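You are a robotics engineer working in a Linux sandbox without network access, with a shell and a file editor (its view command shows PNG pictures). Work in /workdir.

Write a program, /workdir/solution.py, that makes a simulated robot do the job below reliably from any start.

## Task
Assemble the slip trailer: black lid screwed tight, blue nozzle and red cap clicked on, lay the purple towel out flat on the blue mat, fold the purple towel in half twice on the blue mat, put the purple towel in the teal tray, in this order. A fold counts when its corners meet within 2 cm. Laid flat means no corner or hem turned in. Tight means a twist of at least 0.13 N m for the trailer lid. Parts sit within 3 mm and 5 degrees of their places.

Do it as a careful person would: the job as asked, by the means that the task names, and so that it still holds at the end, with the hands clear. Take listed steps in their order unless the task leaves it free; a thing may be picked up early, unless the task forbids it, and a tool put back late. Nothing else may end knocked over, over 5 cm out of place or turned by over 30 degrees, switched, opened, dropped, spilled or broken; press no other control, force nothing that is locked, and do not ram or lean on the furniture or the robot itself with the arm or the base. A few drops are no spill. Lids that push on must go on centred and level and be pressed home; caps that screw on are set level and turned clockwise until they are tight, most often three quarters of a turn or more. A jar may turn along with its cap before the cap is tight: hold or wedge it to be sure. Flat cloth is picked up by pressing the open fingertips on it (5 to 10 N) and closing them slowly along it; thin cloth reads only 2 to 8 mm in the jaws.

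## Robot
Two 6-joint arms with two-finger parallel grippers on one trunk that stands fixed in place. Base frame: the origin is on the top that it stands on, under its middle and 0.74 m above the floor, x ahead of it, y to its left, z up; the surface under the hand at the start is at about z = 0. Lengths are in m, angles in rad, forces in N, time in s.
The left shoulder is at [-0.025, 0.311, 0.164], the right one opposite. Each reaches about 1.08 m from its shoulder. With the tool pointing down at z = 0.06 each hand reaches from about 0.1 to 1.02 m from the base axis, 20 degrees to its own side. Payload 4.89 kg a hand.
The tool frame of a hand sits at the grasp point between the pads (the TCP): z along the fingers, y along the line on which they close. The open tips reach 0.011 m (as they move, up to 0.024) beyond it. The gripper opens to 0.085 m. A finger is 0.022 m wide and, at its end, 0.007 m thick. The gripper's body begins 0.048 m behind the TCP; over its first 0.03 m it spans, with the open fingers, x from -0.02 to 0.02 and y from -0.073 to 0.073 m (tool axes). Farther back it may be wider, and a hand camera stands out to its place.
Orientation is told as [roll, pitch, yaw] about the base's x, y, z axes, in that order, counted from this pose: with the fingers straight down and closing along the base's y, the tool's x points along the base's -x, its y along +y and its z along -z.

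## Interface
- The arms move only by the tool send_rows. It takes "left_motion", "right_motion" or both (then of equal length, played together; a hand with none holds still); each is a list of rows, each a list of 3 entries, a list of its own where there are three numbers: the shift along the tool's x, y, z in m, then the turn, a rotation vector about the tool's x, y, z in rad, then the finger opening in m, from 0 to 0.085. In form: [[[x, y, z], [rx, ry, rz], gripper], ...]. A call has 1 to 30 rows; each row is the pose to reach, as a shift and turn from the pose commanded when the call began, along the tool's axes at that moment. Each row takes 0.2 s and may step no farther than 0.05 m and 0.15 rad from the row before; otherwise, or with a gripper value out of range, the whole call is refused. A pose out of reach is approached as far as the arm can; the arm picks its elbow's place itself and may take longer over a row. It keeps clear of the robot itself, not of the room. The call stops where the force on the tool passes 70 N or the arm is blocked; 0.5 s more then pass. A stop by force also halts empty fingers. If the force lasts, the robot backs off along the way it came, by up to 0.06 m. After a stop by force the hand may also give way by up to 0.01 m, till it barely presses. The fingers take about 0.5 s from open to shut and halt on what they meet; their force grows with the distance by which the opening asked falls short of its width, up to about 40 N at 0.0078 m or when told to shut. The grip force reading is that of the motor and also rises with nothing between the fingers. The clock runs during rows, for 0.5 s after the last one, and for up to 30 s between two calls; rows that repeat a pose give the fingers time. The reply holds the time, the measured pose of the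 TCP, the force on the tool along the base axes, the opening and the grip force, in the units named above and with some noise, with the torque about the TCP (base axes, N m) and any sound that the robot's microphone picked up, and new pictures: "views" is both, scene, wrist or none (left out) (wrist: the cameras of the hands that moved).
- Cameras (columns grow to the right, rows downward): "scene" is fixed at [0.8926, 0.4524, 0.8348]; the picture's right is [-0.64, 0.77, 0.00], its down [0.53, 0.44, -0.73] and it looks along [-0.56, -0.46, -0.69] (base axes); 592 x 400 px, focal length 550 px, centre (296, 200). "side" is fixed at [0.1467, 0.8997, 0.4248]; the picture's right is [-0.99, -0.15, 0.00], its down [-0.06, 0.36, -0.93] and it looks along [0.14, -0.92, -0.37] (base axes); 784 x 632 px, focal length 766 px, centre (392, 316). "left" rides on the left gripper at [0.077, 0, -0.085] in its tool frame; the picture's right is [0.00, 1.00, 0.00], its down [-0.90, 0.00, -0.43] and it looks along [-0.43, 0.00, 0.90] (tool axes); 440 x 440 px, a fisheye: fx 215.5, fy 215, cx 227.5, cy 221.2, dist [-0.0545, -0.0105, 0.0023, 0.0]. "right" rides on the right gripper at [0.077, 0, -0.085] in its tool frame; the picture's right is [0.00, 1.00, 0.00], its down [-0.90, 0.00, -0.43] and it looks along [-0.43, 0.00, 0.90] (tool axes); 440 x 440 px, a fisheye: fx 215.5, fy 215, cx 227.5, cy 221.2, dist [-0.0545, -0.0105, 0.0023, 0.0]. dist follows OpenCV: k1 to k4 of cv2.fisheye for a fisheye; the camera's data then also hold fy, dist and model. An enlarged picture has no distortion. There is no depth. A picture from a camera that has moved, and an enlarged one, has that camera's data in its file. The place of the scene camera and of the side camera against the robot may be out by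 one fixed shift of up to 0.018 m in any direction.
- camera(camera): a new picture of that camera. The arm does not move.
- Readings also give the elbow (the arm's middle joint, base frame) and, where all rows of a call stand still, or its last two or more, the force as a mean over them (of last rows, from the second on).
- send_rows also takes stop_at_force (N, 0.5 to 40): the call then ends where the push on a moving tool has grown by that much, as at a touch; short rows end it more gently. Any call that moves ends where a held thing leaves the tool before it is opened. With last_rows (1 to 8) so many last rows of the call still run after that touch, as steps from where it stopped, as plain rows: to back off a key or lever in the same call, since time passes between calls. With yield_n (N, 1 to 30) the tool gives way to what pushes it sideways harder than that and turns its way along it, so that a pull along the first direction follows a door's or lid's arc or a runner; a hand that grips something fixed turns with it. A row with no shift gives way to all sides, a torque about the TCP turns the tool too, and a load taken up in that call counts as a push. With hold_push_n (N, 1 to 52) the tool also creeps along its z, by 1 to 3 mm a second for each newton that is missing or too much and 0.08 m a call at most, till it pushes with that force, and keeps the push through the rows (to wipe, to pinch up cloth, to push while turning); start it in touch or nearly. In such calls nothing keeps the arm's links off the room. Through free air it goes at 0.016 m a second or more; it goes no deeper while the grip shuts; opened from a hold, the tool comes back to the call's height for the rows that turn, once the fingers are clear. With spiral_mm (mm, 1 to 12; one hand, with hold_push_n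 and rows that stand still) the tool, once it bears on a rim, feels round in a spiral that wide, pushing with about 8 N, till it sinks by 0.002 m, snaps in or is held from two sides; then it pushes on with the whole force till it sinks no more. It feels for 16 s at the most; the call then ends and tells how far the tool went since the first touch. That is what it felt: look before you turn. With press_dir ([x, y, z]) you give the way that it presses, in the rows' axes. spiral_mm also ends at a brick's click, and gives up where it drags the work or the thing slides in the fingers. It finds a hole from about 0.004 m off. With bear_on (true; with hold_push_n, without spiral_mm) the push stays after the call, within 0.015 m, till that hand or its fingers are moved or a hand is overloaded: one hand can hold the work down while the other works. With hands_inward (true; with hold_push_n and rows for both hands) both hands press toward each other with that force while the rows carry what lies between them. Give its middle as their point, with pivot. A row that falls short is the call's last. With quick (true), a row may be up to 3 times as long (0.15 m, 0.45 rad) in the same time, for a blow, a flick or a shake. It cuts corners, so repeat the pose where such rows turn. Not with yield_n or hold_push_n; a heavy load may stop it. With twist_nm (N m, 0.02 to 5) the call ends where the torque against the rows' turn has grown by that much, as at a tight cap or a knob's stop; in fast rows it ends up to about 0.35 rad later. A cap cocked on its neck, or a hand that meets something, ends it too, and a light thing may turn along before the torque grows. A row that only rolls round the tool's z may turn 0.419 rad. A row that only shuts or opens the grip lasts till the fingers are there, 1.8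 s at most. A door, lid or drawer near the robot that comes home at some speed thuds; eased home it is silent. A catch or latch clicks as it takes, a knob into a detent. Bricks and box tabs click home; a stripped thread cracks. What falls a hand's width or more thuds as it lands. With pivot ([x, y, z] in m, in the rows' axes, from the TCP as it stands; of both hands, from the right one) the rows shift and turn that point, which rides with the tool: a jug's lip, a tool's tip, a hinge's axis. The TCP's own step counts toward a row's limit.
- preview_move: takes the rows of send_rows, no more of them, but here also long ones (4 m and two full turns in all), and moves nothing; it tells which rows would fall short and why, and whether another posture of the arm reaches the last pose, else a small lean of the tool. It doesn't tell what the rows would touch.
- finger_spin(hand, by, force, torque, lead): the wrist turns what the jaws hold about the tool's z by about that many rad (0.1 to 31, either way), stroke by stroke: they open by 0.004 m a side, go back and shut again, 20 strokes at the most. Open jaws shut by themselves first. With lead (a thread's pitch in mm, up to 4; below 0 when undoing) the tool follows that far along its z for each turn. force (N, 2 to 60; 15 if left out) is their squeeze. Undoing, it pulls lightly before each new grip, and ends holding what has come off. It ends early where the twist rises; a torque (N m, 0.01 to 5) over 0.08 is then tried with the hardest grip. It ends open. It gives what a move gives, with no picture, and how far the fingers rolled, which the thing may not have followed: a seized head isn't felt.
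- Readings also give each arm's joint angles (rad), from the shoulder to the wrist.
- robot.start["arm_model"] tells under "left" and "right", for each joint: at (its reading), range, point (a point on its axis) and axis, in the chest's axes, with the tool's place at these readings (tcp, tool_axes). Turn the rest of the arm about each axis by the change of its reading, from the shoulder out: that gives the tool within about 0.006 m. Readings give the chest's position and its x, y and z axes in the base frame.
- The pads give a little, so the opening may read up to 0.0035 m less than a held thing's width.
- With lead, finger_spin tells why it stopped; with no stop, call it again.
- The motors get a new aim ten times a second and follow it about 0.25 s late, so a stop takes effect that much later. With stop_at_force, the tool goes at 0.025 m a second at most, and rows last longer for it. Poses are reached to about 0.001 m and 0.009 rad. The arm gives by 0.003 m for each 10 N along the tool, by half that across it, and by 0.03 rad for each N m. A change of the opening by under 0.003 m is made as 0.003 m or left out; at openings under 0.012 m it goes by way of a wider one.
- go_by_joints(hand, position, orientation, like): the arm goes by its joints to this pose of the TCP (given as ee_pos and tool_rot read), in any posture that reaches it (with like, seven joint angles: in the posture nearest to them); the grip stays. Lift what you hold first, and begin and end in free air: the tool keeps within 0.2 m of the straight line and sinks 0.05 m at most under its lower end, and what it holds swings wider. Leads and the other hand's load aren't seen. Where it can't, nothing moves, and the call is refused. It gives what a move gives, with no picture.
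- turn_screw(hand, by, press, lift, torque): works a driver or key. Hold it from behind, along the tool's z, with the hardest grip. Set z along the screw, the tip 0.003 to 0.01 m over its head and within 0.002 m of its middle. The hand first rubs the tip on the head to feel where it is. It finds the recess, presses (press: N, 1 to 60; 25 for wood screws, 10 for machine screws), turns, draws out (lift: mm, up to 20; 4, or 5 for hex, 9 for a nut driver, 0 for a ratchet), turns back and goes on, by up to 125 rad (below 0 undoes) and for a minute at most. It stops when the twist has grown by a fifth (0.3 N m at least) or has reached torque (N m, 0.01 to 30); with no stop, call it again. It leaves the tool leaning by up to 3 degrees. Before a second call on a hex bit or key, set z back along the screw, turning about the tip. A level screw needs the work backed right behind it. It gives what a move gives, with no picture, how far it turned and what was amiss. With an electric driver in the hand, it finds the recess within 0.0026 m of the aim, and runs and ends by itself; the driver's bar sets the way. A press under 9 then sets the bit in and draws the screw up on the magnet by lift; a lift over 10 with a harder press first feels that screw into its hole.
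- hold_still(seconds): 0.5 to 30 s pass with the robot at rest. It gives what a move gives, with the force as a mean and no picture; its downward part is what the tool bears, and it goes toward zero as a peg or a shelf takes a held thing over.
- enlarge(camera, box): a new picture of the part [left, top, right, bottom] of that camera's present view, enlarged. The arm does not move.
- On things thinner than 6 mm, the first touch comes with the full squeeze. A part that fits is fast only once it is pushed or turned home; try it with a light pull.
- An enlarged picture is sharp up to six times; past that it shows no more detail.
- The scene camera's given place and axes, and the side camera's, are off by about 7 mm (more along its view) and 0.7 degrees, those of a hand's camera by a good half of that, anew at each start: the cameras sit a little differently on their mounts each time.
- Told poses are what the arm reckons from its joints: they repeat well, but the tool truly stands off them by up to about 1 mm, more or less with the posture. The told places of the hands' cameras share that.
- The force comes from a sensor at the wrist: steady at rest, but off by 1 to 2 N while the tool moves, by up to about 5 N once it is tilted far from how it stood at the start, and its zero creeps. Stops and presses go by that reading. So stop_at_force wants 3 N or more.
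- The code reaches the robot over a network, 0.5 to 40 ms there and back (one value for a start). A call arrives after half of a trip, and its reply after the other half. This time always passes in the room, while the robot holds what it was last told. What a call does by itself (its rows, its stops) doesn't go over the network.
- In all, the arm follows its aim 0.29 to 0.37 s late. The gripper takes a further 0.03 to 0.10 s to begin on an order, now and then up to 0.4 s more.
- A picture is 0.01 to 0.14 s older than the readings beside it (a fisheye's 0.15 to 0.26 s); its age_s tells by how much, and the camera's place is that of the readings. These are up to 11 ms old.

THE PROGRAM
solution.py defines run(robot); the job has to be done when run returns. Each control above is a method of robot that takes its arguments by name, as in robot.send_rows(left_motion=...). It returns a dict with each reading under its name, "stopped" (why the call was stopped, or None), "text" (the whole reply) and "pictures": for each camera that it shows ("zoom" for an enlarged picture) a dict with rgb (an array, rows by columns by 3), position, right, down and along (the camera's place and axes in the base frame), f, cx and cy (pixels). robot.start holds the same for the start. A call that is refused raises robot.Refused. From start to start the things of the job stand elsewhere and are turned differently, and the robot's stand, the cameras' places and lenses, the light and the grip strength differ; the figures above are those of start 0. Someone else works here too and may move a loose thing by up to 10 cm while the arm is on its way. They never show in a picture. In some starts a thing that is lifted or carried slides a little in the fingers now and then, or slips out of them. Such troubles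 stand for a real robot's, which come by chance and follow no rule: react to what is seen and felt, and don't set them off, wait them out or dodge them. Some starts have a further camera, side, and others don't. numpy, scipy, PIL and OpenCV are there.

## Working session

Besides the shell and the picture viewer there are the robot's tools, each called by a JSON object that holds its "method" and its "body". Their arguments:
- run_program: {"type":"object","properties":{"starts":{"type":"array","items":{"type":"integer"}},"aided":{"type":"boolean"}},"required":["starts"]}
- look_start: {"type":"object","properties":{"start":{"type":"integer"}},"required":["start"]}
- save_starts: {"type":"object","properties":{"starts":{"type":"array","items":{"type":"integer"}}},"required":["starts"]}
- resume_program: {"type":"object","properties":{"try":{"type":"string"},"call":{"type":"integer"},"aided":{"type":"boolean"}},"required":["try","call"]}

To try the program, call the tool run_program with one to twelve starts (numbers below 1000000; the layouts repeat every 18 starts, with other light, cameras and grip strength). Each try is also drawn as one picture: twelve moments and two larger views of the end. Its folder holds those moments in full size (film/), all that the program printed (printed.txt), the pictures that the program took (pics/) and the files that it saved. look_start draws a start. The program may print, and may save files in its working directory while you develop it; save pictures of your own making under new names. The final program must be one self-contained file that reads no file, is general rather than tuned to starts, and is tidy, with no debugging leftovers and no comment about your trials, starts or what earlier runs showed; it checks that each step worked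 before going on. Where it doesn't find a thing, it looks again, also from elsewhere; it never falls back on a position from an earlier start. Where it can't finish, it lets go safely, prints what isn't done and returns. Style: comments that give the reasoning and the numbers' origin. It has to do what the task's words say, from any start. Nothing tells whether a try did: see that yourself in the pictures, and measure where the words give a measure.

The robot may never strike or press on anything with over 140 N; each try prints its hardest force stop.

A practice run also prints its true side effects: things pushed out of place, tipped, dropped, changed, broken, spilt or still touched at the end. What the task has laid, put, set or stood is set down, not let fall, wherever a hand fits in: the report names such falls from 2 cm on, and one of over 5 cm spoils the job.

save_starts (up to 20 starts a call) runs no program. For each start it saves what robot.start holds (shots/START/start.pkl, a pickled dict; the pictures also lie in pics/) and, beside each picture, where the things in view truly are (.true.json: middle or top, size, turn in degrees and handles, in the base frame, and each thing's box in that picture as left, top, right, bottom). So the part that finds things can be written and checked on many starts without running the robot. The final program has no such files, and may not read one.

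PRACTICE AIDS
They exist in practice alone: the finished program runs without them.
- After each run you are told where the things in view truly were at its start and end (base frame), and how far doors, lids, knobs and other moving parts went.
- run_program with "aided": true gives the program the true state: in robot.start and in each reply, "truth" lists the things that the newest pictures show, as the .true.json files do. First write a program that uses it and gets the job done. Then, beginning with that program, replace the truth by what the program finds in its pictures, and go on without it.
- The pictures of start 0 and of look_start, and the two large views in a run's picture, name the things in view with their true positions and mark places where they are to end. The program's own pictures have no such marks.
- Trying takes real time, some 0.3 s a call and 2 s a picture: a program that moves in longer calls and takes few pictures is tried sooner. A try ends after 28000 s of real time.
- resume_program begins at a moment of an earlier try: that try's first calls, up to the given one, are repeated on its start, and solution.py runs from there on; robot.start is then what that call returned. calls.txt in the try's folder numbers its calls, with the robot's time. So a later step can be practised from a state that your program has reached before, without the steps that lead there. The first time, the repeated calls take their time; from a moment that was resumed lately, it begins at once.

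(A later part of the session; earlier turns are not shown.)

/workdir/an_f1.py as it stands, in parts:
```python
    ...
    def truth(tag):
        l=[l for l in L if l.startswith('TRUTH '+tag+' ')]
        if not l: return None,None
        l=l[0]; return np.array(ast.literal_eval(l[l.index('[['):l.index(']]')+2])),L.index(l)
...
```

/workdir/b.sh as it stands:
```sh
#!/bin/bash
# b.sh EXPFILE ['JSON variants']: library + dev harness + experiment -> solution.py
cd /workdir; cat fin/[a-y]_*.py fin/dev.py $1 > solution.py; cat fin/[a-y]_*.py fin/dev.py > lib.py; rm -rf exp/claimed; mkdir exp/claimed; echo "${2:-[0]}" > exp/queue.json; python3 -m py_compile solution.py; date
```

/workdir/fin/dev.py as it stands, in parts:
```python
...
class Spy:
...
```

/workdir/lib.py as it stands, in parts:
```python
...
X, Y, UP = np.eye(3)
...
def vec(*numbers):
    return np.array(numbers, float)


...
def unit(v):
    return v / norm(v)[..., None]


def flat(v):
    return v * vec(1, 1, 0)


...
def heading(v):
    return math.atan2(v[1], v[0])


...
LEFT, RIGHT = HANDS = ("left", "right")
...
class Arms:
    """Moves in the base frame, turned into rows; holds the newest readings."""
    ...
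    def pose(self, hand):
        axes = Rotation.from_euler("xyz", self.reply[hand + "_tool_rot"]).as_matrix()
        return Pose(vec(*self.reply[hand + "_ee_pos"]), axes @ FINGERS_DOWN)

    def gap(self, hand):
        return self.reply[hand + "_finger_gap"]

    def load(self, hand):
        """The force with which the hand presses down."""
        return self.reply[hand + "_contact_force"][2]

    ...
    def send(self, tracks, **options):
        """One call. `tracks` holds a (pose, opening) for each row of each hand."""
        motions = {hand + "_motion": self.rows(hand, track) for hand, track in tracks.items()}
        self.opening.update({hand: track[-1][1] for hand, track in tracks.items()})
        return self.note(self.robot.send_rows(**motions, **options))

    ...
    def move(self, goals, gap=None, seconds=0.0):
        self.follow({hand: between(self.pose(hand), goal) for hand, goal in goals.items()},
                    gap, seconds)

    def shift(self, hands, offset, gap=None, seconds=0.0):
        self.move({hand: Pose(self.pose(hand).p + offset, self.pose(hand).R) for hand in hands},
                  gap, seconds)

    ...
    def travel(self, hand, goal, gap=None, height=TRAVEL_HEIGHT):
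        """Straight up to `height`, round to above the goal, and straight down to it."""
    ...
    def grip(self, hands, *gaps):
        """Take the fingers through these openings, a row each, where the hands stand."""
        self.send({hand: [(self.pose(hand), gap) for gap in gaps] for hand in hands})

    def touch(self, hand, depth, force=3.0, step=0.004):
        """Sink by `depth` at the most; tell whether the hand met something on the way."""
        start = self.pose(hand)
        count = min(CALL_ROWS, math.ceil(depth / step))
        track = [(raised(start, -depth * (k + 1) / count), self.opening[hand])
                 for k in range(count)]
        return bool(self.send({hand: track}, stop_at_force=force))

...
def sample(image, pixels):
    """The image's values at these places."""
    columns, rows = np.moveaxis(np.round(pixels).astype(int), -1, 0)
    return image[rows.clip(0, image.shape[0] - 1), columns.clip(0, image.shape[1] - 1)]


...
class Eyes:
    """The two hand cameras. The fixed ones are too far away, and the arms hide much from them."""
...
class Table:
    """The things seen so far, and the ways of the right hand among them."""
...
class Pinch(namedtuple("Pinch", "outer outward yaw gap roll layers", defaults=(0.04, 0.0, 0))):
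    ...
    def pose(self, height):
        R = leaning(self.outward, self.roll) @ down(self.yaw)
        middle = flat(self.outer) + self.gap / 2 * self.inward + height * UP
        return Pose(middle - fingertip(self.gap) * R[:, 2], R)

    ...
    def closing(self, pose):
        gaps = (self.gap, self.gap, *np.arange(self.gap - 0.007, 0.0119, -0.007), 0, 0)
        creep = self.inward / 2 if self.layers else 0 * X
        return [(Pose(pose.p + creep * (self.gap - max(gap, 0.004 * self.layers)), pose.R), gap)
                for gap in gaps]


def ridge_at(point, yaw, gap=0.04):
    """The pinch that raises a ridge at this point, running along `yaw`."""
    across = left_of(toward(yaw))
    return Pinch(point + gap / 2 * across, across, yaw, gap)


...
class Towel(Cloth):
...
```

View /workdir/v/m.png

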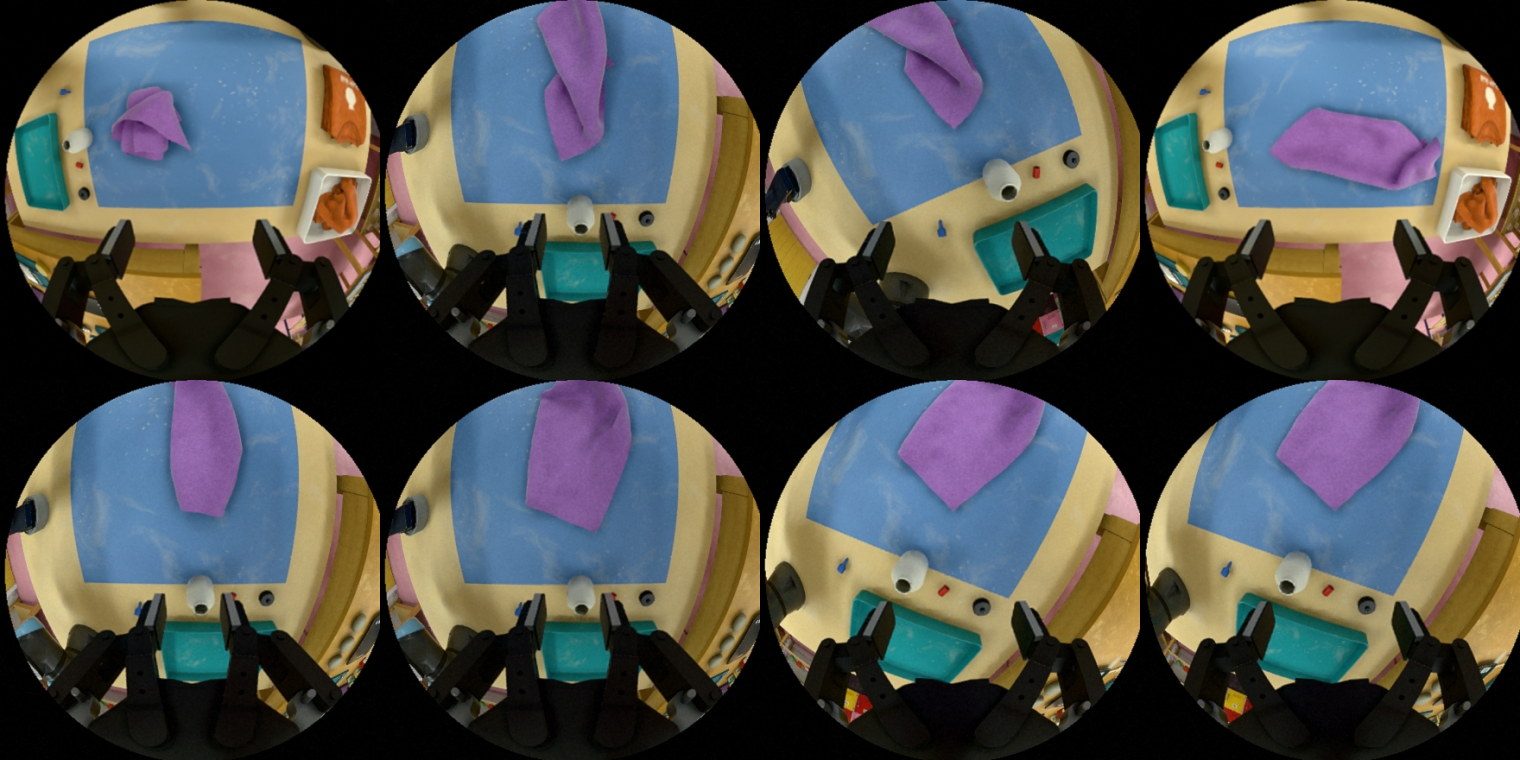

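```bash
cd /workdir && grep -n -A1 "hold_push_n" runs/088_start228/log.txt | cut -c1-260; cat > /tmp/u4.py <<'E'
import glob,re
import numpy as np
for d in sorted(glob.glob('/workdir/runs/08[3-8]_start*')):
    L=open(d+'/log.txt').read().split('\n'); t0=0; out=[]
    for l in L:
        m=re.match(r'(\d+) ([lr]) t ([\d.]+) .* gap ([\d.]+) ([\d.]+) ?(.*)',l)
        if not m: continue
        t=float(m[3])
        if "'hold_push_n': 10}" in m[6] and t>t0 and (t-t0>4.6 or float(m[5])<18): out.append('%s%s:%.1fs g%.1f f%.0f'%(m[2],m[1],t-t0,1e3*float(m[4]),float(m[5])))
        t0=t
    if out: print(d[14:],out[:8])
E
python3 /tmp/u4.py
```

```text
36:41 l t 70.6 [0.3615, 0.1034, 0.0272] [-0.005, 0.003, 0.197] F [-1.2, -1.0, 11.0] T [-0.02, 0.09, 0.02] gap 0.0041 33.6 {'hold_push_n': 10}
37-PINCH [(0.0041, 33.6)]
--
52:53 r t 99.5 [0.4142, -0.1147, 0.0271] [0.001, 0.01, -1.737] F [0.7, 0.5, 9.0] T [0.0, 0.1, 0.01] gap 0.0041 34.2 {'hold_push_n': 10}
53-PINCH [(0.0041, 34.2)]
--
75:68 r t 125.2 [0.5015, -0.0194, 0.0278] [0.007, 0.003, -0.984] F [1.7, 2.8, 8.9] T [0.16, 0.01, -0.04] gap 0.0041 34.1 {'hold_push_n': 10}
76-PINCH [(0.0041, 34.1)]
--
108:94 l t 170.1 [0.3216, 0.0674, 0.0274] [-0.004, -0.005, 0.194] F [0.5, 0.2, 9.7] T [0.01, -0.07, -0.02] gap 0.0043 33.7 {'hold_push_n': 10}
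109:95 r t 173.6 [0.5627, 0.0901, 0.0275] [0.009, 0.004, 0.195] F [-1.7, -1.9, 10.7] T [0.02, 0.08, 0.0] gap 0.0043 34.2 {'hold_push_n': 10}
110-PINCH [(0.0043, 33.4), (0.0043, 34.2)]
--
150:124 l t 224.4 [0.24, 0.0679, 0.0294] [0.127, -0.004, -1.574] F [-3.3, -2.5, 10.3] T [-0.04, -0.1, 0.0] gap 0.0079 23.7 {'hold_push_n': 10}
151:124 r t 224.4 [0.2466, -0.0769, 0.0288] [-0.115, -0.001, 1.573] F [-2.7, 1.7, 8.9] T [-0.02, -0.02, 0.01] gap 0.0096 32.0 {'hold_push_n': 10}
152-PINCH [(0.0079, 23.7), (0.0096, 32.0)]
--
185:151 r t 278.8 [0.4058, 0.0442, 0.0312] [-0.393, -0.005, -0.023] F [0.4, 2.8, 8.7] T [0.03, 0.13, -0.06] gap 0.0137 33.1 {'hold_push_n': 10}
186-PINCH [(0.0137, 33.1)]
--
211:173 l t 330.6 [0.4432, 0.0476, 0.0243] [0.0, 0.0, 0.764] F [-2.6, 1.4, 11.3] T [0.06, 0.04, -0.03] gap 0.0036 6.9 {'hold_push_n': 10}
212-PINCH [(0.0036, 6.9)]
--
227:185 r t 362.6 [0.3865, -0.0818, 0.0273] [0.005, 0.005, -2.014] F [0.5, 0.1, 10.3] T [-0.01, -0.03, 0.0] gap 0.0 4.4 {'hold_push_n': 10}
228-PINCH [(0.0, 4.4)]
--
241:197 r t 384.0 [0.3919, -0.0659, 0.0278] [0.003, 0.007, -2.021] F [-0.1, -0.3, 10.5] T [-0.01, -0.08, -0.01] gap 0.0031 15.7 {'hold_push_n': 10}
242-PINCH [(0.0031, 15.7)]
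--
266:215 l t 421.5 [0.5097, 0.3167, 0.0268] [-0.009, 0.0, 1.145] F [1.3, -1.0, 10.5] T [-0.14, -0.1, -0.02] gap 0.0048 33.9 {'hold_push_n': 10}
267-PINCH [(0.0048, 33.9)]
--
289:233 l t 471.8 [0.4385, -0.041, 0.0306] [0.002, -0.002, -1.081] F [1.4, -0.3, 9.5] T [0.08, -0.08, -0.05] gap 0.0031 8.6 {'hold_push_n': 10}
290-PINCH [(0.0031, 8.6)]
--
305:245 r t 507.4 [0.431, -0.064, 0.0272] [0.007, 0.0, -1.155] F [0.2, -1.1, 10.4] T [0.11, 0.0, 0.0] gap 0.0029 4.5 {'hold_push_n': 10}
306-PINCH [(0.0029, 4.5)]
--
320:257 r t 524.2 [0.4266, -0.0535, 0.0277] [-0.002, 0.0, -1.199] F [-0.2, 0.4, 10.0] T [0.02, -0.03, 0.01] gap 0.0 27.6 {'hold_push_n': 10}
321-PINCH [(0.0, 27.6)]
--
334:269 r t 541.0 [0.4218, -0.0393, 0.0276] [0.011, -0.002, -1.21] F [0.3, -0.3, 10.0] T [-0.02, 0.04, -0.03] gap 0.0031 34.1 {'hold_push_n': 10}
335-PINCH [(0.0031, 34.1)]
083_start144 ['r113:7.5s g6.0 f9', 'l177:7.4s g5.2 f8', 'r205:2.2s g4.4 f9', 'r232:8.2s g6.4 f10']
083_start145 ['l42:3.3s g4.3 f18', 'r69:2.3s g5.9 f7', 'l179:7.5s g8.3 f3', 'l191:7.1s g5.6 f5', 'r203:2.5s g6.3 f11', 'r215:6.8s g7.3 f5', 'r227:6.7s g5.0 f2', 'r257:2.5s g6.9 f15']
083_start146 ['r53:7.5s g4.3 f13', 'r68:2.4s g3.9 f12', 'r96:6.6s g4.3 f42', 'r173:8.0s g2.3 f6', 'r185:7.9s g3.9 f15']
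083_start147 ['l41:7.8s g4.8 f9', 'r230:8.2s g6.0 f12', 'l284:7.8s g6.0 f18', 'l323:12.0s g4.0 f11', 'r335:7.2s g6.4 f12', 'r360:6.8s g6.4 f14', 'r372:6.6s g6.8 f6', 'r387:2.2s g5.2 f8']
083_start148 ['l160:7.5s g4.4 f12', 'r278:2.3s g3.6 f14', 'l302:8.7s g4.0 f41']
083_start149 ['l94:7.4s g6.1 f7', 'r198:2.2s g4.0 f11']
083_start151 ['r95:7.7s g6.1 f9', 'l159:7.5s g4.3 f10', 'l178:7.3s g4.3 f6', 'r224:7.3s g6.4 f17', 'r236:7.2s g8.1 f10', 'l323:2.7s g0.0 f18', 'l335:6.9s g6.7 f5', 'l348:6.7s g6.7 f3']
083_start153 ['r70:2.3s g4.9 f14', 'l96:7.5s g6.5 f7', 'r97:7.5s g6.5 f8', 'l181:7.5s g6.1 f11', 'r194:7.3s g6.8 f8', 'r206:6.9s g6.8 f4', 'r233:2.3s g6.8 f5', 'r344:7.3s g11.0 f21']
083_start154 ['r232:8.2s g6.0 f9']
083_start155 ['r53:12.4s g4.3 f22']
083_start156 ['l41:12.5s g4.3 f13', 'l95:8.3s g5.5 f10', 'r96:7.6s g5.5 f10', 'l160:7.7s g4.1 f15']
083_start157 ['r68:2.3s g6.3 f6', 'l94:7.9s g6.7 f7', 'r95:8.3s g6.3 f7', 'l160:7.3s g4.8 f6', 'l197:6.7s g6.3 f3', 'l210:6.7s g7.8 f7', 'r336:2.1s g6.3 f10', 'r348:6.7s g6.3 f8']
084_start158 ['r68:2.3s g6.5 f6', 'l112:7.5s g6.5 f8', 'r113:7.4s g6.8 f7', 'l177:7.2s g7.7 f4', 'r189:7.9s g6.5 f9', 'l210:7.9s g4.7 f4', 'r237:8.1s g4.0 f22', 'l257:7.9s g4.7 f5']
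084_start160 ['l94:7.7s g6.1 f8', 'r95:8.3s g6.3 f7', 'l111:7.7s g6.7 f7', 'r185:7.5s g8.4 f10']
084_start161 ['l178:7.1s g4.5 f14', 'r232:7.8s g6.1 f18']
084_start162 ['l94:8.4s g6.5 f6', 'r95:8.2s g6.5 f10', 'l121:5.0s g4.3 f23', 'l177:7.6s g6.5 f8', 'r178:7.4s g5.9 f9']
084_start163 ['l41:7.6s g4.4 f11', 'l96:7.4s g6.1 f9', 'l114:7.1s g6.1 f7', 'l133:7.8s g3.2 f7', 'l166:7.2s g4.0 f12', 'l185:7.2s g6.1 f14', 'l204:8.1s g3.6 f35', 'r293:7.8s g6.3 f15']
084_start164 ['l131:7.3s g8.4 f23', 'l204:7.3s g0.0 f5', 'l217:7.2s g2.1 f5', 'r241:7.9s g2.1 f5', 'r265:7.9s g3.6 f16', 'l285:7.5s g3.2 f18']
084_start165 ['l41:7.3s g4.5 f12', 'l121:7.3s g4.7 f10']
084_start166 ['r53:12.7s g7.6 f3', 'r95:7.5s g6.1 f9', 'r175:7.8s g8.8 f3', 'l193:3.0s g6.7 f12', 'l213:7.2s g0.0 f4', 'r238:3.1s g6.7 f15', 'l334:7.8s g8.8 f4', 'r346:2.5s g5.3 f17']
084_start167 ['r53:2.8s g4.3 f14', 'r134:2.7s g5.6 f15', 'r176:7.5s g5.9 f11']
084_start169 ['l114:7.1s g6.0 f8', 'r146:2.5s g7.2 f17', 'r189:7.2s g4.8 f30']
084_start171 ['l130:7.4s g4.7 f11', 'r143:7.8s g2.8 f5', 'r155:7.8s g4.0 f12', 'l302:7.0s g5.6 f8', 'l428:11.6s g5.9 f13', 'r455:2.3s g4.3 f11', 'r516:8.6s g6.5 f13']
084_start172 ['l147:7.2s g1.9 f5', 'r338:7.5s g4.8 f12']
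085_start173 ['r69:2.2s g5.6 f6', 'r113:8.2s g6.5 f7', 'r201:3.0s g79.2 f1', 'r210:3.0s g79.6 f2']
085_start174 ['r184:3.1s g78.8 f0', 'r193:3.1s g78.8 f1']
085_start175 ['r53:3.1s g4.4 f18', 'r95:7.7s g6.5 f7']
085_start176 ['l94:7.7s g5.9 f8', 'r95:3.1s g8.1 f14', 'l124:3.4s g8.7 f17', 'r183:3.1s g79.2 f0', 'r192:3.9s g78.7 f1']
085_start178 ['l41:2.6s g4.7 f14', 'r53:8.1s g4.3 f21', 'l113:7.9s g6.8 f8', 'r114:7.4s g6.1 f10']
085_start179 ['r69:2.3s g4.3 f17', 'l112:8.2s g6.5 f7', 'r113:7.5s g6.5 f8']
085_start180 ['r69:2.2s g6.4 f4', 'r96:8.2s g6.0 f8', 'r174:3.0s g79.2 f1', 'r183:3.0s g79.2 f1']
085_start181 ['l42:7.4s g4.6 f12', 'r55:7.9s g4.9 f14', 'r174:3.1s g78.4 f1', 'r183:3.1s g78.8 f1']
085_start182 ['r68:2.3s g5.6 f8', 'l94:7.7s g6.0 f9', 'r172:3.1s g78.8 f1', 'r181:3.1s g78.4 f1']
085_start183 ['r53:7.9s g5.9 f7', 'r68:2.3s g5.9 f8', 'l95:7.5s g5.9 f9', 'r96:7.5s g6.5 f7', 'r173:3.1s g79.7 f1', 'r182:3.1s g80.0 f1']
085_start184 ['r54:7.6s g4.5 f13', 'r96:8.3s g5.9 f9']
085_start185 ['r113:8.3s g6.0 f10']
086_start187 ['l94:8.2s g6.0 f7', 'r95:7.7s g6.8 f7']
086_start189 ['l95:7.5s g6.0 f8']
086_start190 ['l94:8.2s g5.9 f7', 'r95:7.9s g5.9 f9']
086_start191 ['l96:7.4s g6.5 f7']
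086_start193 ['l41:7.3s g4.8 f12']
086_start197 ['l94:7.9s g5.9 f8', 'r95:7.7s g6.5 f7']
086_start198 ['r53:7.3s g8.4 f3', 'l112:4.7s g4.8 f26', 'r113:7.7s g6.4 f7']
086_start199 ['l42:7.2s g4.3 f11']
086_start200 ['r95:8.2s g6.5 f8']
087_start202 ['r53:7.2s g5.9 f11', 'l94:7.7s g5.9 f8', 'r95:7.4s g5.9 f10', 'r169:2.2s g71.5 f3']
087_start203 ['l41:7.8s g4.5 f11']
087_start205 ['l41:7.4s g4.7 f12', 'r170:2.3s g71.3 f2', 'r176:1.6s g70.9 f1', 'r190:1.7s g70.9 f2']
087_start207 ['r53:2.4s g4.8 f15', 'r95:7.6s g6.3 f8']
087_start209 ['l114:7.6s g6.3 f7']
087_start210 ['l95:8.3s g6.1 f8', 'r96:8.3s g6.5 f6']
087_start211 ['l41:7.4s g4.5 f15', 'r95:7.4s g6.4 f13', 'r169:2.6s g71.2 f3']
087_start215 ['r169:2.2s g71.2 f2', 'r175:1.6s g71.2 f2', 'r188:1.6s g71.2 f2']
088_start216 ['l95:8.1s g6.0 f8']
088_start217 ['l41:7.3s g4.4 f12']
088_start218 ['r68:2.1s g5.0 f6', 'r114:8.2s g6.1 f8']
088_start219 ['l80:2.9s g4.4 f9', 'r108:2.3s g5.2 f10']
088_start220 ['l41:2.6s g4.9 f13', 'r68:2.3s g6.5 f17', 'r127:2.2s g4.9 f3', 'l144:7.6s g6.5 f11', 'l163:2.7s g7.6 f15', 'l184:2.4s g7.2 f12', 'r216:3.2s g6.5 f14', 'r248:3.4s g6.5 f15']
088_start223 ['r68:2.3s g5.1 f9', 'r113:8.3s g6.4 f11', 'l228:7.4s g5.6 f7', 'r240:7.3s g1.9 f6', 'r295:7.6s g6.1 f11', 'l424:7.2s g6.4 f9', 'l478:7.6s g6.1 f10', 'r479:8.3s g6.4 f10']
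088_start225 ['l41:7.5s g4.3 f8']
088_start226 ['l41:7.3s g4.8 f9', 'l96:7.5s g6.0 f7']
088_start228 ['l173:7.8s g3.6 f7', 'r185:7.4s g0.0 f4', 'r197:8.0s g3.1 f16', 'l233:7.7s g3.1 f9', 'r245:7.2s g2.9 f4']
088_start229 ['l41:7.2s g4.6 f13', 'l173:7.4s g3.8 f8', 'r185:7.4s g5.3 f11', 'l226:8.2s g5.6 f9']
```

```bash
cd /workdir && cat > /tmp/u4.py <<'E'
import glob,re,collections
import numpy as np
rows=[]
for d in sorted(glob.glob('/workdir/runs/0[78]*_start*')):
    try: L=open(d+'/log.txt').read().split('\n')
    except OSError: continue
    ev=[]
    for k,l in enumerate(L):
        m=re.match(r'(\d+) ([lr]) t ([\d.]+) .* gap ([\d.]+) ([\d.]+) ?(.*)',l)
        if m: ev.append((int(m[1]),m[2],float(m[3]),1e3*float(m[4]),float(m[5]),m[6],k))
    for i,e in enumerate(ev):
        if "'hold_push_n': 10}" in e[5] and e[3]<30:
            t0=max(x[2] for x in ev[:i] if x[2]<e[2]) if i else 0
            nxt=[x for x in ev[i+1:] if x[1]==e[1]]; hold=[]
            for x in nxt:
                if x[3]>25: break
                hold.append(x)
            lost=any('left the tool' in L[x[6]+1] or 'left the tool' in L[min(x[6]+2,len(L)-1)] for x in hold if x[3]<1.5)or any(x[3]<1 for x in hold) and e[3]>2
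            rows.append((d[14:],e[0],e[1],e[2]-t0,e[3],e[4],[(x[3],x[4]) for x in hold],lost))
print(len(rows))
lo=[r for r in rows if r[5]<19 and r[6] and r[4]>2]; hi=[r for r in rows if r[5]>=19 and r[6] and r[4]>2]
st=[r for r in lo if r[6][0][1]<19]
print('low at pinch',len(lo),'still low after next move',len(st),'lost among still low',sum(r[7] for r in st),'lost among recovered',sum(r[7] for r in lo if r not in st),'high',len(hi),'lost',sum(r[7] for r in hi))
for r in lo[-70:]: print(r[0],r[1],r[2],'%.1fs g%.1f f%.0f'%r[3:6],' '.join('%.1f/%.0f'%x for x in r[6][:5]),'LOST' if r[7] else '')
E
python3 /tmp/u4.py
```

```text
1464
low at pinch 371 still low after next move 234 lost among still low 7 lost among recovered 2 high 1051 lost 1
085_start181 42 l 7.4s g4.6 f12 4.6/12 3.8/11 3.8/11 3.8/12 3.8/11 
085_start181 55 r 7.9s g4.9 f14 4.6/13 4.6/13 4.6/12 
085_start182 68 r 2.3s g5.6 f8 5.2/6 5.2/6 5.2/7 
085_start182 94 l 7.7s g6.0 f9 4.4/34 4.4/35 4.4/35 4.4/35 4.4/35 
085_start183 53 r 7.9s g5.9 f7 4.0/26 4.0/26 4.0/26 
085_start183 68 r 2.3s g5.9 f8 4.3/26 4.3/26 4.3/26 
085_start183 95 l 7.5s g5.9 f9 4.3/26 4.3/26 4.3/26 4.3/26 4.3/26 
085_start183 96 r 7.5s g6.5 f7 4.3/26 4.3/26 4.3/26 4.3/26 4.3/26 
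085_start184 54 r 7.6s g4.5 f13 3.9/13 3.9/12 3.9/12 
085_start184 96 r 8.3s g5.9 f9 4.5/39 4.5/39 4.5/38 4.5/39 4.5/39 
085_start185 113 r 8.3s g6.0 f10 4.4/31 4.4/31 4.4/31 4.4/31 4.4/31 
086_start187 94 l 8.2s g6.0 f7 4.8/23 4.8/24 4.8/23 4.8/24 4.4/24 
086_start187 95 r 7.7s g6.8 f7 6.0/5 6.0/6 4.4/24 4.4/24 4.8/24 
086_start189 95 l 7.5s g6.0 f8 4.4/33 4.4/34 4.4/34 4.4/34 4.4/34 
086_start190 94 l 8.2s g5.9 f7 4.4/28 4.4/29 4.4/28 4.4/29 4.4/29 
086_start190 95 r 7.9s g5.9 f9 4.4/29 4.4/29 4.4/29 4.4/29 4.4/29 
086_start191 96 l 7.4s g6.5 f7 5.4/6 5.4/6 5.4/6 5.4/6 5.4/6 
086_start193 41 l 7.3s g4.8 f12 4.4/11 4.4/10 4.4/10 4.4/11 4.4/10 
086_start197 94 l 7.9s g5.9 f8 4.7/21 4.7/21 4.7/21 4.7/20 4.3/21 
086_start197 95 r 7.7s g6.5 f7 4.7/21 4.7/21 4.7/21 4.7/21 4.7/21 
086_start198 53 r 7.3s g8.4 f3 4.4/22 4.4/20 4.4/21 
086_start198 113 r 7.7s g6.4 f7 4.4/26 4.4/25 4.4/26 4.4/26 4.4/26 
086_start199 42 l 7.2s g4.3 f11 4.0/11 4.0/10 4.0/10 4.0/10 4.0/10 
086_start200 95 r 8.2s g6.5 f8 4.4/26 4.4/25 4.4/26 4.4/26 4.4/26 
086_start200 125 l 3.3s g8.5 f19 7.1/15 
087_start202 53 r 7.2s g5.9 f11 4.8/26 4.8/26 4.8/26 
087_start202 94 l 7.7s g5.9 f8 4.4/26 4.4/26 4.4/26 4.4/26 4.4/26 
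087_start202 95 r 7.4s g5.9 f10 4.4/26 4.4/26 4.4/26 4.4/26 4.4/26 
087_start203 41 l 7.8s g4.5 f11 4.5/11 3.8/10 3.8/11 3.8/10 3.8/10 
087_start205 41 l 7.4s g4.7 f12 3.2/44 3.2/44 3.2/43 3.2/44 3.2/44 
087_start207 53 r 2.4s g4.8 f15 4.1/26 4.1/26 4.1/26 
087_start207 95 r 7.6s g6.3 f8 4.8/26 4.4/26 4.4/26 4.4/26 4.4/26 
087_start209 114 l 7.6s g6.3 f7 4.6/26 4.6/26 4.6/25 4.6/26 4.6/26 
087_start210 95 l 8.3s g6.1 f8 4.4/25 4.4/25 4.4/25 4.4/25 4.4/25 
087_start210 96 r 8.3s g6.5 f6 6.1/6 4.4/25 4.4/24 4.4/25 4.4/25 
087_start211 41 l 7.4s g4.5 f15 4.5/15 4.0/14 4.0/14 4.0/14 4.0/14 
087_start211 95 r 7.4s g6.4 f13 5.6/9 5.6/9 5.6/9 5.6/9 5.6/9 
088_start216 95 l 8.1s g6.0 f8 4.4/29 4.4/29 4.4/29 4.4/29 4.4/29 
088_start217 41 l 7.3s g4.4 f12 4.4/12 4.0/11 4.0/12 4.0/12 4.0/12 
088_start218 68 r 2.1s g5.0 f6 5.0/6 5.0/6 5.0/6 
088_start218 114 r 8.2s g6.1 f8 5.8/6 5.8/6 5.8/6 5.8/6 5.8/6 
088_start219 80 l 2.9s g4.4 f9 4.4/9 4.0/9 4.0/9 4.0/8 4.0/10 
088_start219 108 r 2.3s g5.2 f10 4.8/8 4.8/8 4.8/9 
088_start220 41 l 2.6s g4.9 f13 4.0/21 3.6/21 3.6/21 4.0/20 3.6/21 
088_start220 68 r 2.3s g6.5 f17 4.3/13 4.3/13 3.2/21 
088_start220 127 r 2.2s g4.9 f3 1.6/21 
088_start220 144 l 7.6s g6.5 f11 4.0/21 3.6/21 3.6/21 3.6/21 3.6/21 
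088_start220 163 l 2.7s g7.6 f15 4.9/21 4.0/21 4.0/21 4.0/21 4.0/21 
088_start220 184 l 2.4s g7.2 f12 4.0/21 4.0/21 4.0/21 4.0/21 4.0/21 
088_start220 216 r 3.2s g6.5 f14 4.3/21 4.3/21 4.3/20 
088_start220 248 r 3.4s g6.5 f15 6.5/16 6.5/15 6.5/16 
088_start220 263 r 2.2s g5.9 f5 5.9/5 5.9/5 5.9/5 
088_start220 307 r 8.2s g6.5 f7 4.9/21 4.9/20 4.9/21 4.9/21 4.3/21 
088_start223 68 r 2.3s g5.1 f9 4.8/8 4.8/7 4.8/7 
088_start223 113 r 8.3s g6.4 f11 4.5/41 4.5/41 4.0/41 4.0/40 4.0/40 
088_start223 228 l 7.4s g5.6 f7 5.1/6 5.1/4 5.1/4 5.1/5 5.1/5 
088_start223 295 r 7.6s g6.1 f11 4.5/41 4.0/41 4.0/41 4.0/41 4.0/41 
088_start223 424 l 7.2s g6.4 f9 5.6/6 5.6/6 5.6/6 5.6/6 5.6/6 
088_start223 478 l 7.6s g6.1 f10 4.5/40 4.0/41 4.0/41 4.0/40 4.0/41 
088_start223 479 r 8.3s g6.4 f10 5.6/7 5.6/7 5.6/7 5.6/7 5.1/6 
088_start225 41 l 7.5s g4.3 f8 4.3/8 4.3/8 4.3/8 4.3/8 4.3/8 
088_start226 41 l 7.3s g4.8 f9 4.4/10 4.4/9 4.4/9 4.4/10 4.4/9 
088_start226 96 l 7.5s g6.0 f7 5.6/6 5.6/6 5.6/6 5.6/6 5.6/6 
088_start228 173 l 7.8s g3.6 f7 3.6/6 3.6/7 3.6/7 3.6/7 3.6/6 
088_start228 197 r 8.0s g3.1 f16 0.0/0 LOST
088_start228 233 l 7.7s g3.1 f9 2.9/8 2.9/8 2.9/8 2.9/8 2.9/8 
088_start229 41 l 7.2s g4.6 f13 4.6/13 3.8/12 3.8/12 3.8/13 3.8/12 
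088_start229 173 l 7.4s g3.8 f8 3.8/7 3.5/6 3.5/6 3.5/6 3.5/5 
088_start229 185 r 7.4s g5.3 f11 4.9/9 4.9/8 4.9/8 
088_start229 226 l 8.2s g5.6 f9 5.6/7 5.6/8 5.6/8 5.6/7 5.6/7 
```

```bash
cd /workdir && cat > exp/weak.py <<'E'
V={}
import random
def run(robot):
    r=Spy(robot); r.keep=False; rng=random.Random(os.getpid()); a=Arms(r); T=Table(a,Eyes(a)); W=Towel(T)
    st=lambda:'%.1f/%.0f'%(1e3*a.gap(LEFT),a.reply['left_finger_force'])
    weak=lambda:a.reply['left_finger_force']<17
    for k in range(12):
        r.camera(camera='scene') if k%3==0 else 0
        t=r.truth['purple towel']; C=np.array(t['own_corners']); c=flat(C[2]); d=unit(c-flat(vec(*t['centre'])))
        spot=c-rng.choice([0.02,0.025,0.03])*d; p=ridge_at(spot,heading(d),rng.choice([0.04,0.048]))
        if k==0: a.travel(LEFT,p.pose(0.03),p.gap)
        else: a.move({LEFT:p.pose(0.02)},p.gap)
        a.touch(LEFT,0.04); t0=a.reply['time']
        a.send({LEFT:p.closing(a.pose(LEFT))},hold_push_n=10); s='%.1fs %s'%(a.reply['time']-t0,st())
        if weak():
            ops=[('same',lambda:a.grip([LEFT],0,0))]+rng.sample([('1mm',lambda:a.grip([LEFT],0.001,0)),('3mm',lambda:a.grip([LEFT],0.0031,0)),('12mm',lambda:a.grip([LEFT],0.012,0)),
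                ('up',lambda:a.shift([LEFT],0.004*UP,seconds=0.4))],4)
            for n,op in ops:
                t0=a.reply['time']; op(); s+=' | %s %.1fs %s Fz%.0f'%(n,a.reply['time']-t0,st(),a.load(LEFT))
                if not weak(): break
            with contextlib.suppress(Trouble): a.shift([LEFT],0.03*UP); s+=' | lifted '+st(); a.shift([LEFT],-0.028*UP)
            print(s)
        a.grip([LEFT],0.04,0.04)
        with contextlib.suppress(Trouble): a.shift([LEFT],0.02*UP)
E
./b.sh exp/weak.py
```

```text
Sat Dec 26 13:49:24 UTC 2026
```

{"method": "run_program", "body": {"starts": [217,223,225,228], "aided": true}}

```text
start 217: the program ran to its end; ended at 137 s after 73 calls; force stops 0; side effects: none; picture: runs/089_start217/film.png
truly, at the start (base frame, m): slip trailer bottle middle [0.511, -0.189, 0.042], turned -31.0 degrees; trailer lid middle [0.213, -0.176, 0.013], turned -91.0 degrees; trailer nozzle middle [0.337, -0.223, 0.007], turned -31.0 degrees; nozzle cap middle [0.248, -0.225, 0.008], turned 94.0 degrees; purple towel middle [0.25, 0.172, 0.021], its own corners [[0.169, 0.154, 0.003], [0.273, 0.248, 0.004], [0.382, 0.155, 0.003], [0.189, 0.074, 0.003]], 29% lying open; blue mat top [0.37, 0.125, 0.0], turned -90.0 degrees; teal tray top [0.42, -0.414, 0.004], turned -75.0 degrees; teal tray middle [0.42, -0.414, 0.02], turned 15.0 degrees; clay pat middle [0.81, -0.2, 0.134], turned -79.0 degrees; round sponge middle [0.82, -0.46, 0.134]; clay pat middle [0.81, -0.275, 0.134], turned -79.0 degrees; clay pat middle [0.81, -0.35, 0.134], turned -81.0 degrees; word stamp middle [0.79, -0.86, 0.149], turned -175.0 degrees; tile press die tray middle [0.92, -0.662, 0.141], slid to 0.0 (shut 0.0, open 0.115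)
truly, at the end (base frame, m): slip trailer bottle middle [0.511, -0.189, 0.042], turned -31.0 degrees; trailer lid middle [0.213, -0.176, 0.013], turned -91.0 degrees; trailer nozzle middle [0.337, -0.223, 0.007], turned -31.0 degrees; nozzle cap middle [0.248, -0.225, 0.008], turned 94.0 degrees; purple towel middle [0.255, 0.173, 0.019], its own corners [[0.169, 0.154, 0.003], [0.273, 0.248, 0.004], [0.411, 0.173, 0.005], [0.187, 0.072, 0.003]], 32% lying open; blue mat top [0.37, 0.125, 0.0], turned -90.0 degrees; teal tray top [0.42, -0.414, 0.004], turned -75.0 degrees; teal tray middle [0.42, -0.414, 0.02], turned 15.0 degrees; round sponge middle [0.82, -0.46, 0.134]; folded orange t-shirt middle [0.3, 0.542, 0.01], turned -91.0 degrees; folded orange t-shirt middle [0.301, 0.55, 0.031], turned -89.0 degrees; clay pat middle [0.81, -0.35, 0.134], turned -81.0 degrees; word stamp middle [0.79, -0.86, 0.149], turned -175.0 degrees; tile press die tray middle [0.92, -0.662, 0.141], slid to 0.0 (shut 0.0, open 0.115)
truly, parts that move: tile press die tray slides from 0 (shut) to 115 (open) mm: 0 at the start, 0 to 0 on the way, 0 at the end
7.5s 6.8/14 | same 1.0s 6.8/14 Fz11 | 12mm 3.1s 4.4/43 Fz0 | lifted 4.4/43
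7.4s 6.8/14 | same 1.1s 6.8/14 Fz9 | 12mm 3.1s 4.4/43 Fz3 | lifted 4.0/43

start 223: the program ran to its end; ended at 178 s after 88 calls; force stops 0; side effects: none; picture: runs/089_start223/film.png
truly, at the start (base frame, m): slip trailer bottle middle [0.562, -0.212, 0.042], turned -61.0 degrees; trailer lid middle [0.438, -0.245, 0.013], turned -55.0 degrees; trailer nozzle middle [0.335, -0.245, 0.007], turned -90.0 degrees; nozzle cap middle [0.179, -0.233, 0.008], turned -171.0 degrees; purple towel middle [0.3, 0.122, 0.021], its own corners [[0.219, 0.104, 0.003], [0.323, 0.198, 0.004], [0.432, 0.105, 0.003], [0.239, 0.024, 0.003]], 29% lying open; blue mat top [0.42, 0.075, 0.0], turned -90.0 degrees; teal tray top [0.364, -0.431, 0.004], turned -101.0 degrees; teal tray middle [0.364, -0.431, 0.02], turned -11.0 degrees; clay pat middle [0.86, -0.25, 0.134], turned -79.0 degrees; round sponge middle [0.87, -0.51, 0.134]; clay pat middle [0.86, -0.4, 0.134], turned -81.0 degrees; clay pat middle [0.86, -0.325, 0.134], turned -79.0 degrees
truly, at the end (base frame, m): slip trailer bottle middle [0.562, -0.212, 0.042], turned -61.0 degrees; trailer lid middle [0.438, -0.245, 0.013], turned -55.0 degrees; trailer nozzle middle [0.335, -0.245, 0.007], turned -90.0 degrees; nozzle cap middle [0.179, -0.233, 0.008], turned -171.0 degrees; purple towel middle [0.305, 0.124, 0.019], its own corners [[0.219, 0.104, 0.003], [0.323, 0.198, 0.004], [0.46, 0.131, 0.005], [0.238, 0.02, 0.003]], 31% lying open; blue mat top [0.42, 0.075, 0.0], turned -90.0 degrees; teal tray top [0.364, -0.431, 0.004], turned -101.0 degrees; teal tray middle [0.364, -0.431, 0.02], turned -11.0 degrees; folded orange t-shirt middle [0.35, 0.492, 0.01], turned -91.0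 degrees; folded orange t-shirt middle [0.351, 0.5, 0.031], turned -89.0 degrees; round sponge middle [0.87, -0.51, 0.134]; clay pat middle [0.86, -0.4, 0.134], turned -81.0 degrees; shirt basket middle [0.65, 0.52, 0.03], turned -90.0 degrees
7.6s 6.1/11 | same 1.1s 6.1/10 Fz10 | 1mm 10.6s 6.1/10 Fz10 | up 1.7s 4.5/41 Fz3 | lifted 4.5/40
8.3s 6.1/15 | same 1.0s 6.1/15 Fz10 | 12mm 8.1s 4.0/41 Fz0 | lifted 4.0/41
7.4s 6.4/11 | same 1.1s 6.4/10 Fz10 | 3mm 1.9s 4.5/34 Fz1 | lifted 4.5/34
7.4s 6.4/15 | same 1.1s 6.4/15 Fz10 | up 1.0s 6.4/14 Fz4 | 3mm 2.1s 4.5/40 Fz2 | lifted 4.5/41
7.4s 6.1/9 | same 1.1s 6.1/9 Fz10 | up 1.0s 6.1/9 Fz3 | 3mm 1.1s 4.5/35 Fz2 | lifted 4.5/34

start 225: the program ran to its end; ended at 237 s after 100 calls; force stops 0; side effects: none; picture: runs/089_start225/film.png
truly, at the start (base frame, m): slip trailer bottle middle [0.577, -0.177, 0.042], turned -120.0 degrees; trailer lid middle [0.484, -0.202, 0.013], turned 88.0 degrees; trailer nozzle middle [0.269, -0.23, 0.007], turned -109.0 degrees; nozzle cap middle [0.358, -0.189, 0.008], turned 177.0 degrees; purple towel middle [0.3, 0.172, 0.021], its own corners [[0.219, 0.154, 0.003], [0.323, 0.248, 0.004], [0.432, 0.155, 0.003], [0.239, 0.074, 0.003]], 29% lying open; blue mat top [0.42, 0.125, 0.0], turned -90.0 degrees; teal tray top [0.41, -0.389, 0.004], turned -88.0 degrees; teal tray middle [0.41, -0.389, 0.02], turned 2.0 degrees; round sponge middle [0.87, -0.46, 0.134]; clay pat middle [0.86, -0.35, 0.134], turned -81.0 degrees
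truly, at the end (base frame, m): slip trailer bottle middle [0.577, -0.177, 0.042], turned -120.0 degrees; trailer lid middle [0.484, -0.202, 0.013], turned 88.0 degrees; trailer nozzle middle [0.269, -0.23, 0.007], turned -109.0 degrees; nozzle cap middle [0.358, -0.189, 0.008], turned 177.0 degrees; purple towel middle [0.305, 0.175, 0.019], its own corners [[0.219, 0.154, 0.003], [0.323, 0.248, 0.004], [0.46, 0.187, 0.003], [0.24, 0.07, 0.003]], 31% lying open; blue mat top [0.42, 0.125, 0.0], turned -90.0 degrees; teal tray top [0.41, -0.389, 0.004], turned -88.0 degrees; folded orange t-shirt middle [0.35, 0.542, 0.01], turned -91.0 degrees; folded orange t-shirt middle [0.351, 0.55, 0.031], turned -89.0 degrees; teal tray middle [0.41, -0.389, 0.02], turned 2.0 degrees; round sponge middle [0.87, -0.46, 0.134]; clay pat middle [0.86, -0.35, 0.134], turned -81.0 degrees; shirt basket middle [0.65, 0.57, 0.03], turned -90.0 degrees
7.5s 7.1/14 | same 1.1s 7.1/14 Fz10 | 3mm 2.3s 5.2/25 Fz2 | lifted 5.2/24
7.7s 6.4/12 | same 1.1s 6.4/12 Fz10 | up 1.1s 6.0/11 Fz1 | 1mm 10.6s 6.0/11 Fz1 | 3mm 5.9s 6.0/12 Fz1 | 12mm 6.1s 6.0/10 Fz2 | lifted 6.0/11
8.3s 6.9/13 | same 1.1s 6.9/14 Fz10 | 1mm 10.7s 6.9/13 Fz10 | 3mm 2.6s 4.8/30 Fz1 | lifted 4.3/30
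8.3s 6.9/14 | same 1.1s 6.9/14 Fz10 | 3mm 6.7s 6.9/14 Fz2 | 1mm 10.7s 6.9/14 Fz2 | 12mm 6.1s 6.4/14 Fz1 | up 1.1s 6.4/14 Fz3 | lifted 6.4/14
7.5s 6.0/13 | same 1.1s 6.0/13 Fz10 | up 1.7s 4.8/30 Fz1 | lifted 4.8/30
7.3s 6.0/8 | same 1.1s 6.0/9 Fz11 | 12mm 2.7s 4.3/30 Fz2 | lifted 4.3/30
7.7s 6.0/10 | same 1.1s 6.0/10 Fz9 | 3mm 2.5s 4.8/30 Fz1 | lifted 4.3/29

start 228: the program ran to its end; ended at 137 s after 73 calls; force stops 0; side effects: none; picture: runs/089_start228/film.png
truly, at the start (base frame, m): slip trailer bottle middle [0.412, -0.202, 0.042], turned -40.0 degrees; trailer lid middle [0.564, -0.235, 0.013], turned -45.0 degrees; trailer nozzle middle [0.271, -0.261, 0.007], turned 71.0 degrees; nozzle cap middle [0.481, -0.23, 0.008], turned -109.0 degrees; purple towel middle [0.25, 0.122, 0.021], its own corners [[0.169, 0.104, 0.003], [0.273, 0.198, 0.004], [0.382, 0.105, 0.003], [0.189, 0.024, 0.003]], 29% lying open; blue mat top [0.37, 0.075, 0.0], turned -90.0 degrees; teal tray top [0.459, -0.417, 0.004], turned -92.0 degrees; round sponge middle [0.82, -0.51, 0.134]; teal tray middle [0.459, -0.417, 0.02], turned -2.0 degrees; clay pat middle [0.81, -0.4, 0.134], turned -81.0 degrees; clay pat middle [0.81, -0.325, 0.134], turned -79.0 degrees
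truly, at the end (base frame, m): slip trailer bottle middle [0.412, -0.202, 0.042], turned -40.0 degrees; trailer lid middle [0.564, -0.235, 0.013], turned -45.0 degrees; trailer nozzle middle [0.271, -0.261, 0.007], turned 71.0 degrees; nozzle cap middle [0.481, -0.23, 0.008], turned -109.0 degrees; purple towel middle [0.255, 0.123, 0.019], its own corners [[0.169, 0.104, 0.003], [0.273, 0.198, 0.004], [0.409, 0.121, 0.007], [0.187, 0.021, 0.003]], 32% lying open; blue mat top [0.37, 0.075, 0.0], turned -90.0 degrees; teal tray top [0.459, -0.417, 0.004], turned -92.0 degrees; round sponge middle [0.82, -0.51, 0.134]; teal tray middle [0.459, -0.417, 0.02], turned -2.0 degrees; clay pat middle [0.81, -0.4, 0.134], turned -81.0 degrees; folded orange t-shirt middle [0.3, 0.492, 0.01], turned -91.0 degrees; folded orange t-shirt middle [0.301, 0.5, 0.031], turned -89.0 degrees; clay pat middle [0.81, -0.325, 0.134], turned -79.0 degrees
7.6s 6.7/12 | same 1.0s 6.7/12 Fz9 | 12mm 3.0s 4.3/34 Fz2 | lifted 4.3/34
8.0s 7.2/11 | same 1.0s 7.2/11 Fz10 | 3mm 1.9s 4.8/27 Fz2 | lifted 4.8/26
```

```bash
cd /workdir && cat >> /tmp/u4.py <<'E'
print('--- lost'); 
for r in rows:
    if r[7]: print(r[0],r[1],r[2],'%.1fs g%.1f f%.0f'%r[3:6],' '.join('%.1f/%.0f'%x for x in r[6][:5]))
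print('--- thin')
for r in rows:
    if 2<r[4]<3.55 and r[6] and not r[7]: print(r[0],r[1],r[2],'%.1fs g%.1f f%.0f'%r[3:6],' '.join('%.1f/%.0f'%x for x in r[6][:3]))
E
python3 /tmp/u4.py | sed -n '/--- lost/,$p'
```

```text
--- lost
077_start115 250 l 7.9s g4.8 f9 4.4/8 0.0/33
077_start116 295 l 7.7s g3.1 f14 2.5/12 0.0/0
083_start145 227 r 6.7s g5.0 f2 0.0/20
083_start151 178 l 7.3s g4.3 f6 0.0/25
084_start158 210 l 7.9s g4.7 f4 0.0/18
084_start158 257 l 7.9s g4.7 f5 0.0/18
084_start164 265 r 7.9s g3.6 f16 3.6/15 3.6/15 0.0/0
084_start166 175 r 7.8s g8.8 f3 0.0/4
088_start228 197 r 8.0s g3.1 f16 0.0/0
088_start228 269 r 3.0s g3.1 f34 0.0/27
--- thin
070_start62 41 l 8.1s g3.5 f40 3.5/40 3.5/40 3.5/40
070_start63 41 l 3.7s g3.5 f34 3.5/34 3.5/34 3.5/34
070_start64 42 l 3.2s g3.5 f25 3.5/25 3.5/25 3.5/25
070_start66 41 l 3.0s g3.4 f42 3.4/41 3.4/41 3.4/42
070_start70 42 l 3.2s g3.5 f38 3.5/38 3.5/38 3.5/38
076_start94 238 l 3.3s g3.5 f42 3.5/42 3.5/42 3.5/42
076_start94 250 r 3.3s g3.5 f42 3.5/42 3.5/42 3.5/42
077_start111 42 l 3.2s g3.5 f33 3.5/34 3.5/34 3.5/34
077_start111 242 l 8.4s g3.2 f34 3.2/34 2.9/34 2.9/33
077_start117 41 l 3.6s g3.4 f44 3.4/44 3.4/44 3.4/44
077_start117 215 l 2.8s g3.4 f44 3.0/44 3.0/44 3.0/44
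077_start117 234 l 3.4s g3.4 f43 3.4/43 3.0/44 3.0/44
077_start117 451 l 3.2s g3.4 f39 3.0/38 1.9/32
077_start118 472 r 3.7s g3.5 f41 3.5/40 3.5/41 3.5/40
077_start118 487 r 2.2s g3.5 f41 3.5/41 3.5/41 3.5/41
077_start119 336 r 3.0s g3.5 f29 3.2/30 3.2/29 3.2/29
081_start131 41 l 2.8s g3.5 f33 3.5/33 3.5/32 3.5/32
083_start146 41 l 3.7s g3.5 f42 3.5/42 3.1/41 3.1/42
083_start146 200 r 2.4s g3.5 f42 3.5/42 3.5/42 3.5/42
083_start148 314 r 4.1s g3.2 f41 2.7/41 2.7/40 2.7/40
083_start149 41 l 3.0s g3.5 f37 3.5/37 3.5/37 3.5/37
083_start149 183 r 3.7s g3.5 f37 3.5/37 3.5/37 3.5/37
083_start151 211 l 3.7s g3.5 f30 3.5/30 3.2/31 3.2/31
083_start153 218 r 2.5s g3.4 f22 3.0/22 3.0/22 3.0/22
083_start156 54 r 3.1s g3.5 f44 3.5/44 3.5/44 3.5/44
083_start156 187 r 2.3s g3.5 f44 3.5/44 3.5/44 3.5/44
084_start161 53 r 3.2s g3.5 f43 3.5/43 3.5/43 3.5/43
084_start161 205 r 2.8s g2.4 f43 2.4/43 2.4/43 2.4/43
084_start162 150 r 2.8s g3.5 f23 3.2/23 3.2/23 3.2/23
084_start163 133 l 7.8s g3.2 f7 3.2/7 3.2/6 2.7/7
084_start164 285 l 7.5s g3.2 f18 3.2/18 3.2/18 3.2/18
084_start164 312 r 2.3s g3.2 f44 2.9/44 2.9/44 2.9/44
084_start172 41 l 3.3s g3.5 f41 3.5/42 3.2/42 3.2/42
084_start172 53 r 3.7s g3.5 f41 3.5/41 3.5/42 3.5/42
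084_start172 68 r 3.0s g3.5 f42 3.5/42 3.5/42 3.5/42
084_start172 159 l 2.7s g3.5 f42 3.2/42 3.5/42 3.5/42
084_start172 198 l 3.3s g3.5 f42 3.5/42 3.2/42 3.2/42
087_start203 53 r 3.1s g3.5 f42 3.5/42 3.5/42 3.5/42
088_start220 203 l 3.2s g3.2 f21 3.2/21 3.2/20 3.2/21
088_start223 41 l 3.7s g3.5 f40 3.5/41 3.2/41 3.2/41
088_start223 267 r 2.2s g3.5 f41 3.5/41 3.5/41 3.5/41
088_start223 436 r 3.0s g3.5 f41 3.5/41 3.5/41 3.5/41
088_start228 233 l 7.7s g3.1 f9 2.9/8 2.9/8 2.9/8
088_start229 54 r 3.3s g3.5 f44 3.5/45 3.5/45 3.5/44
```

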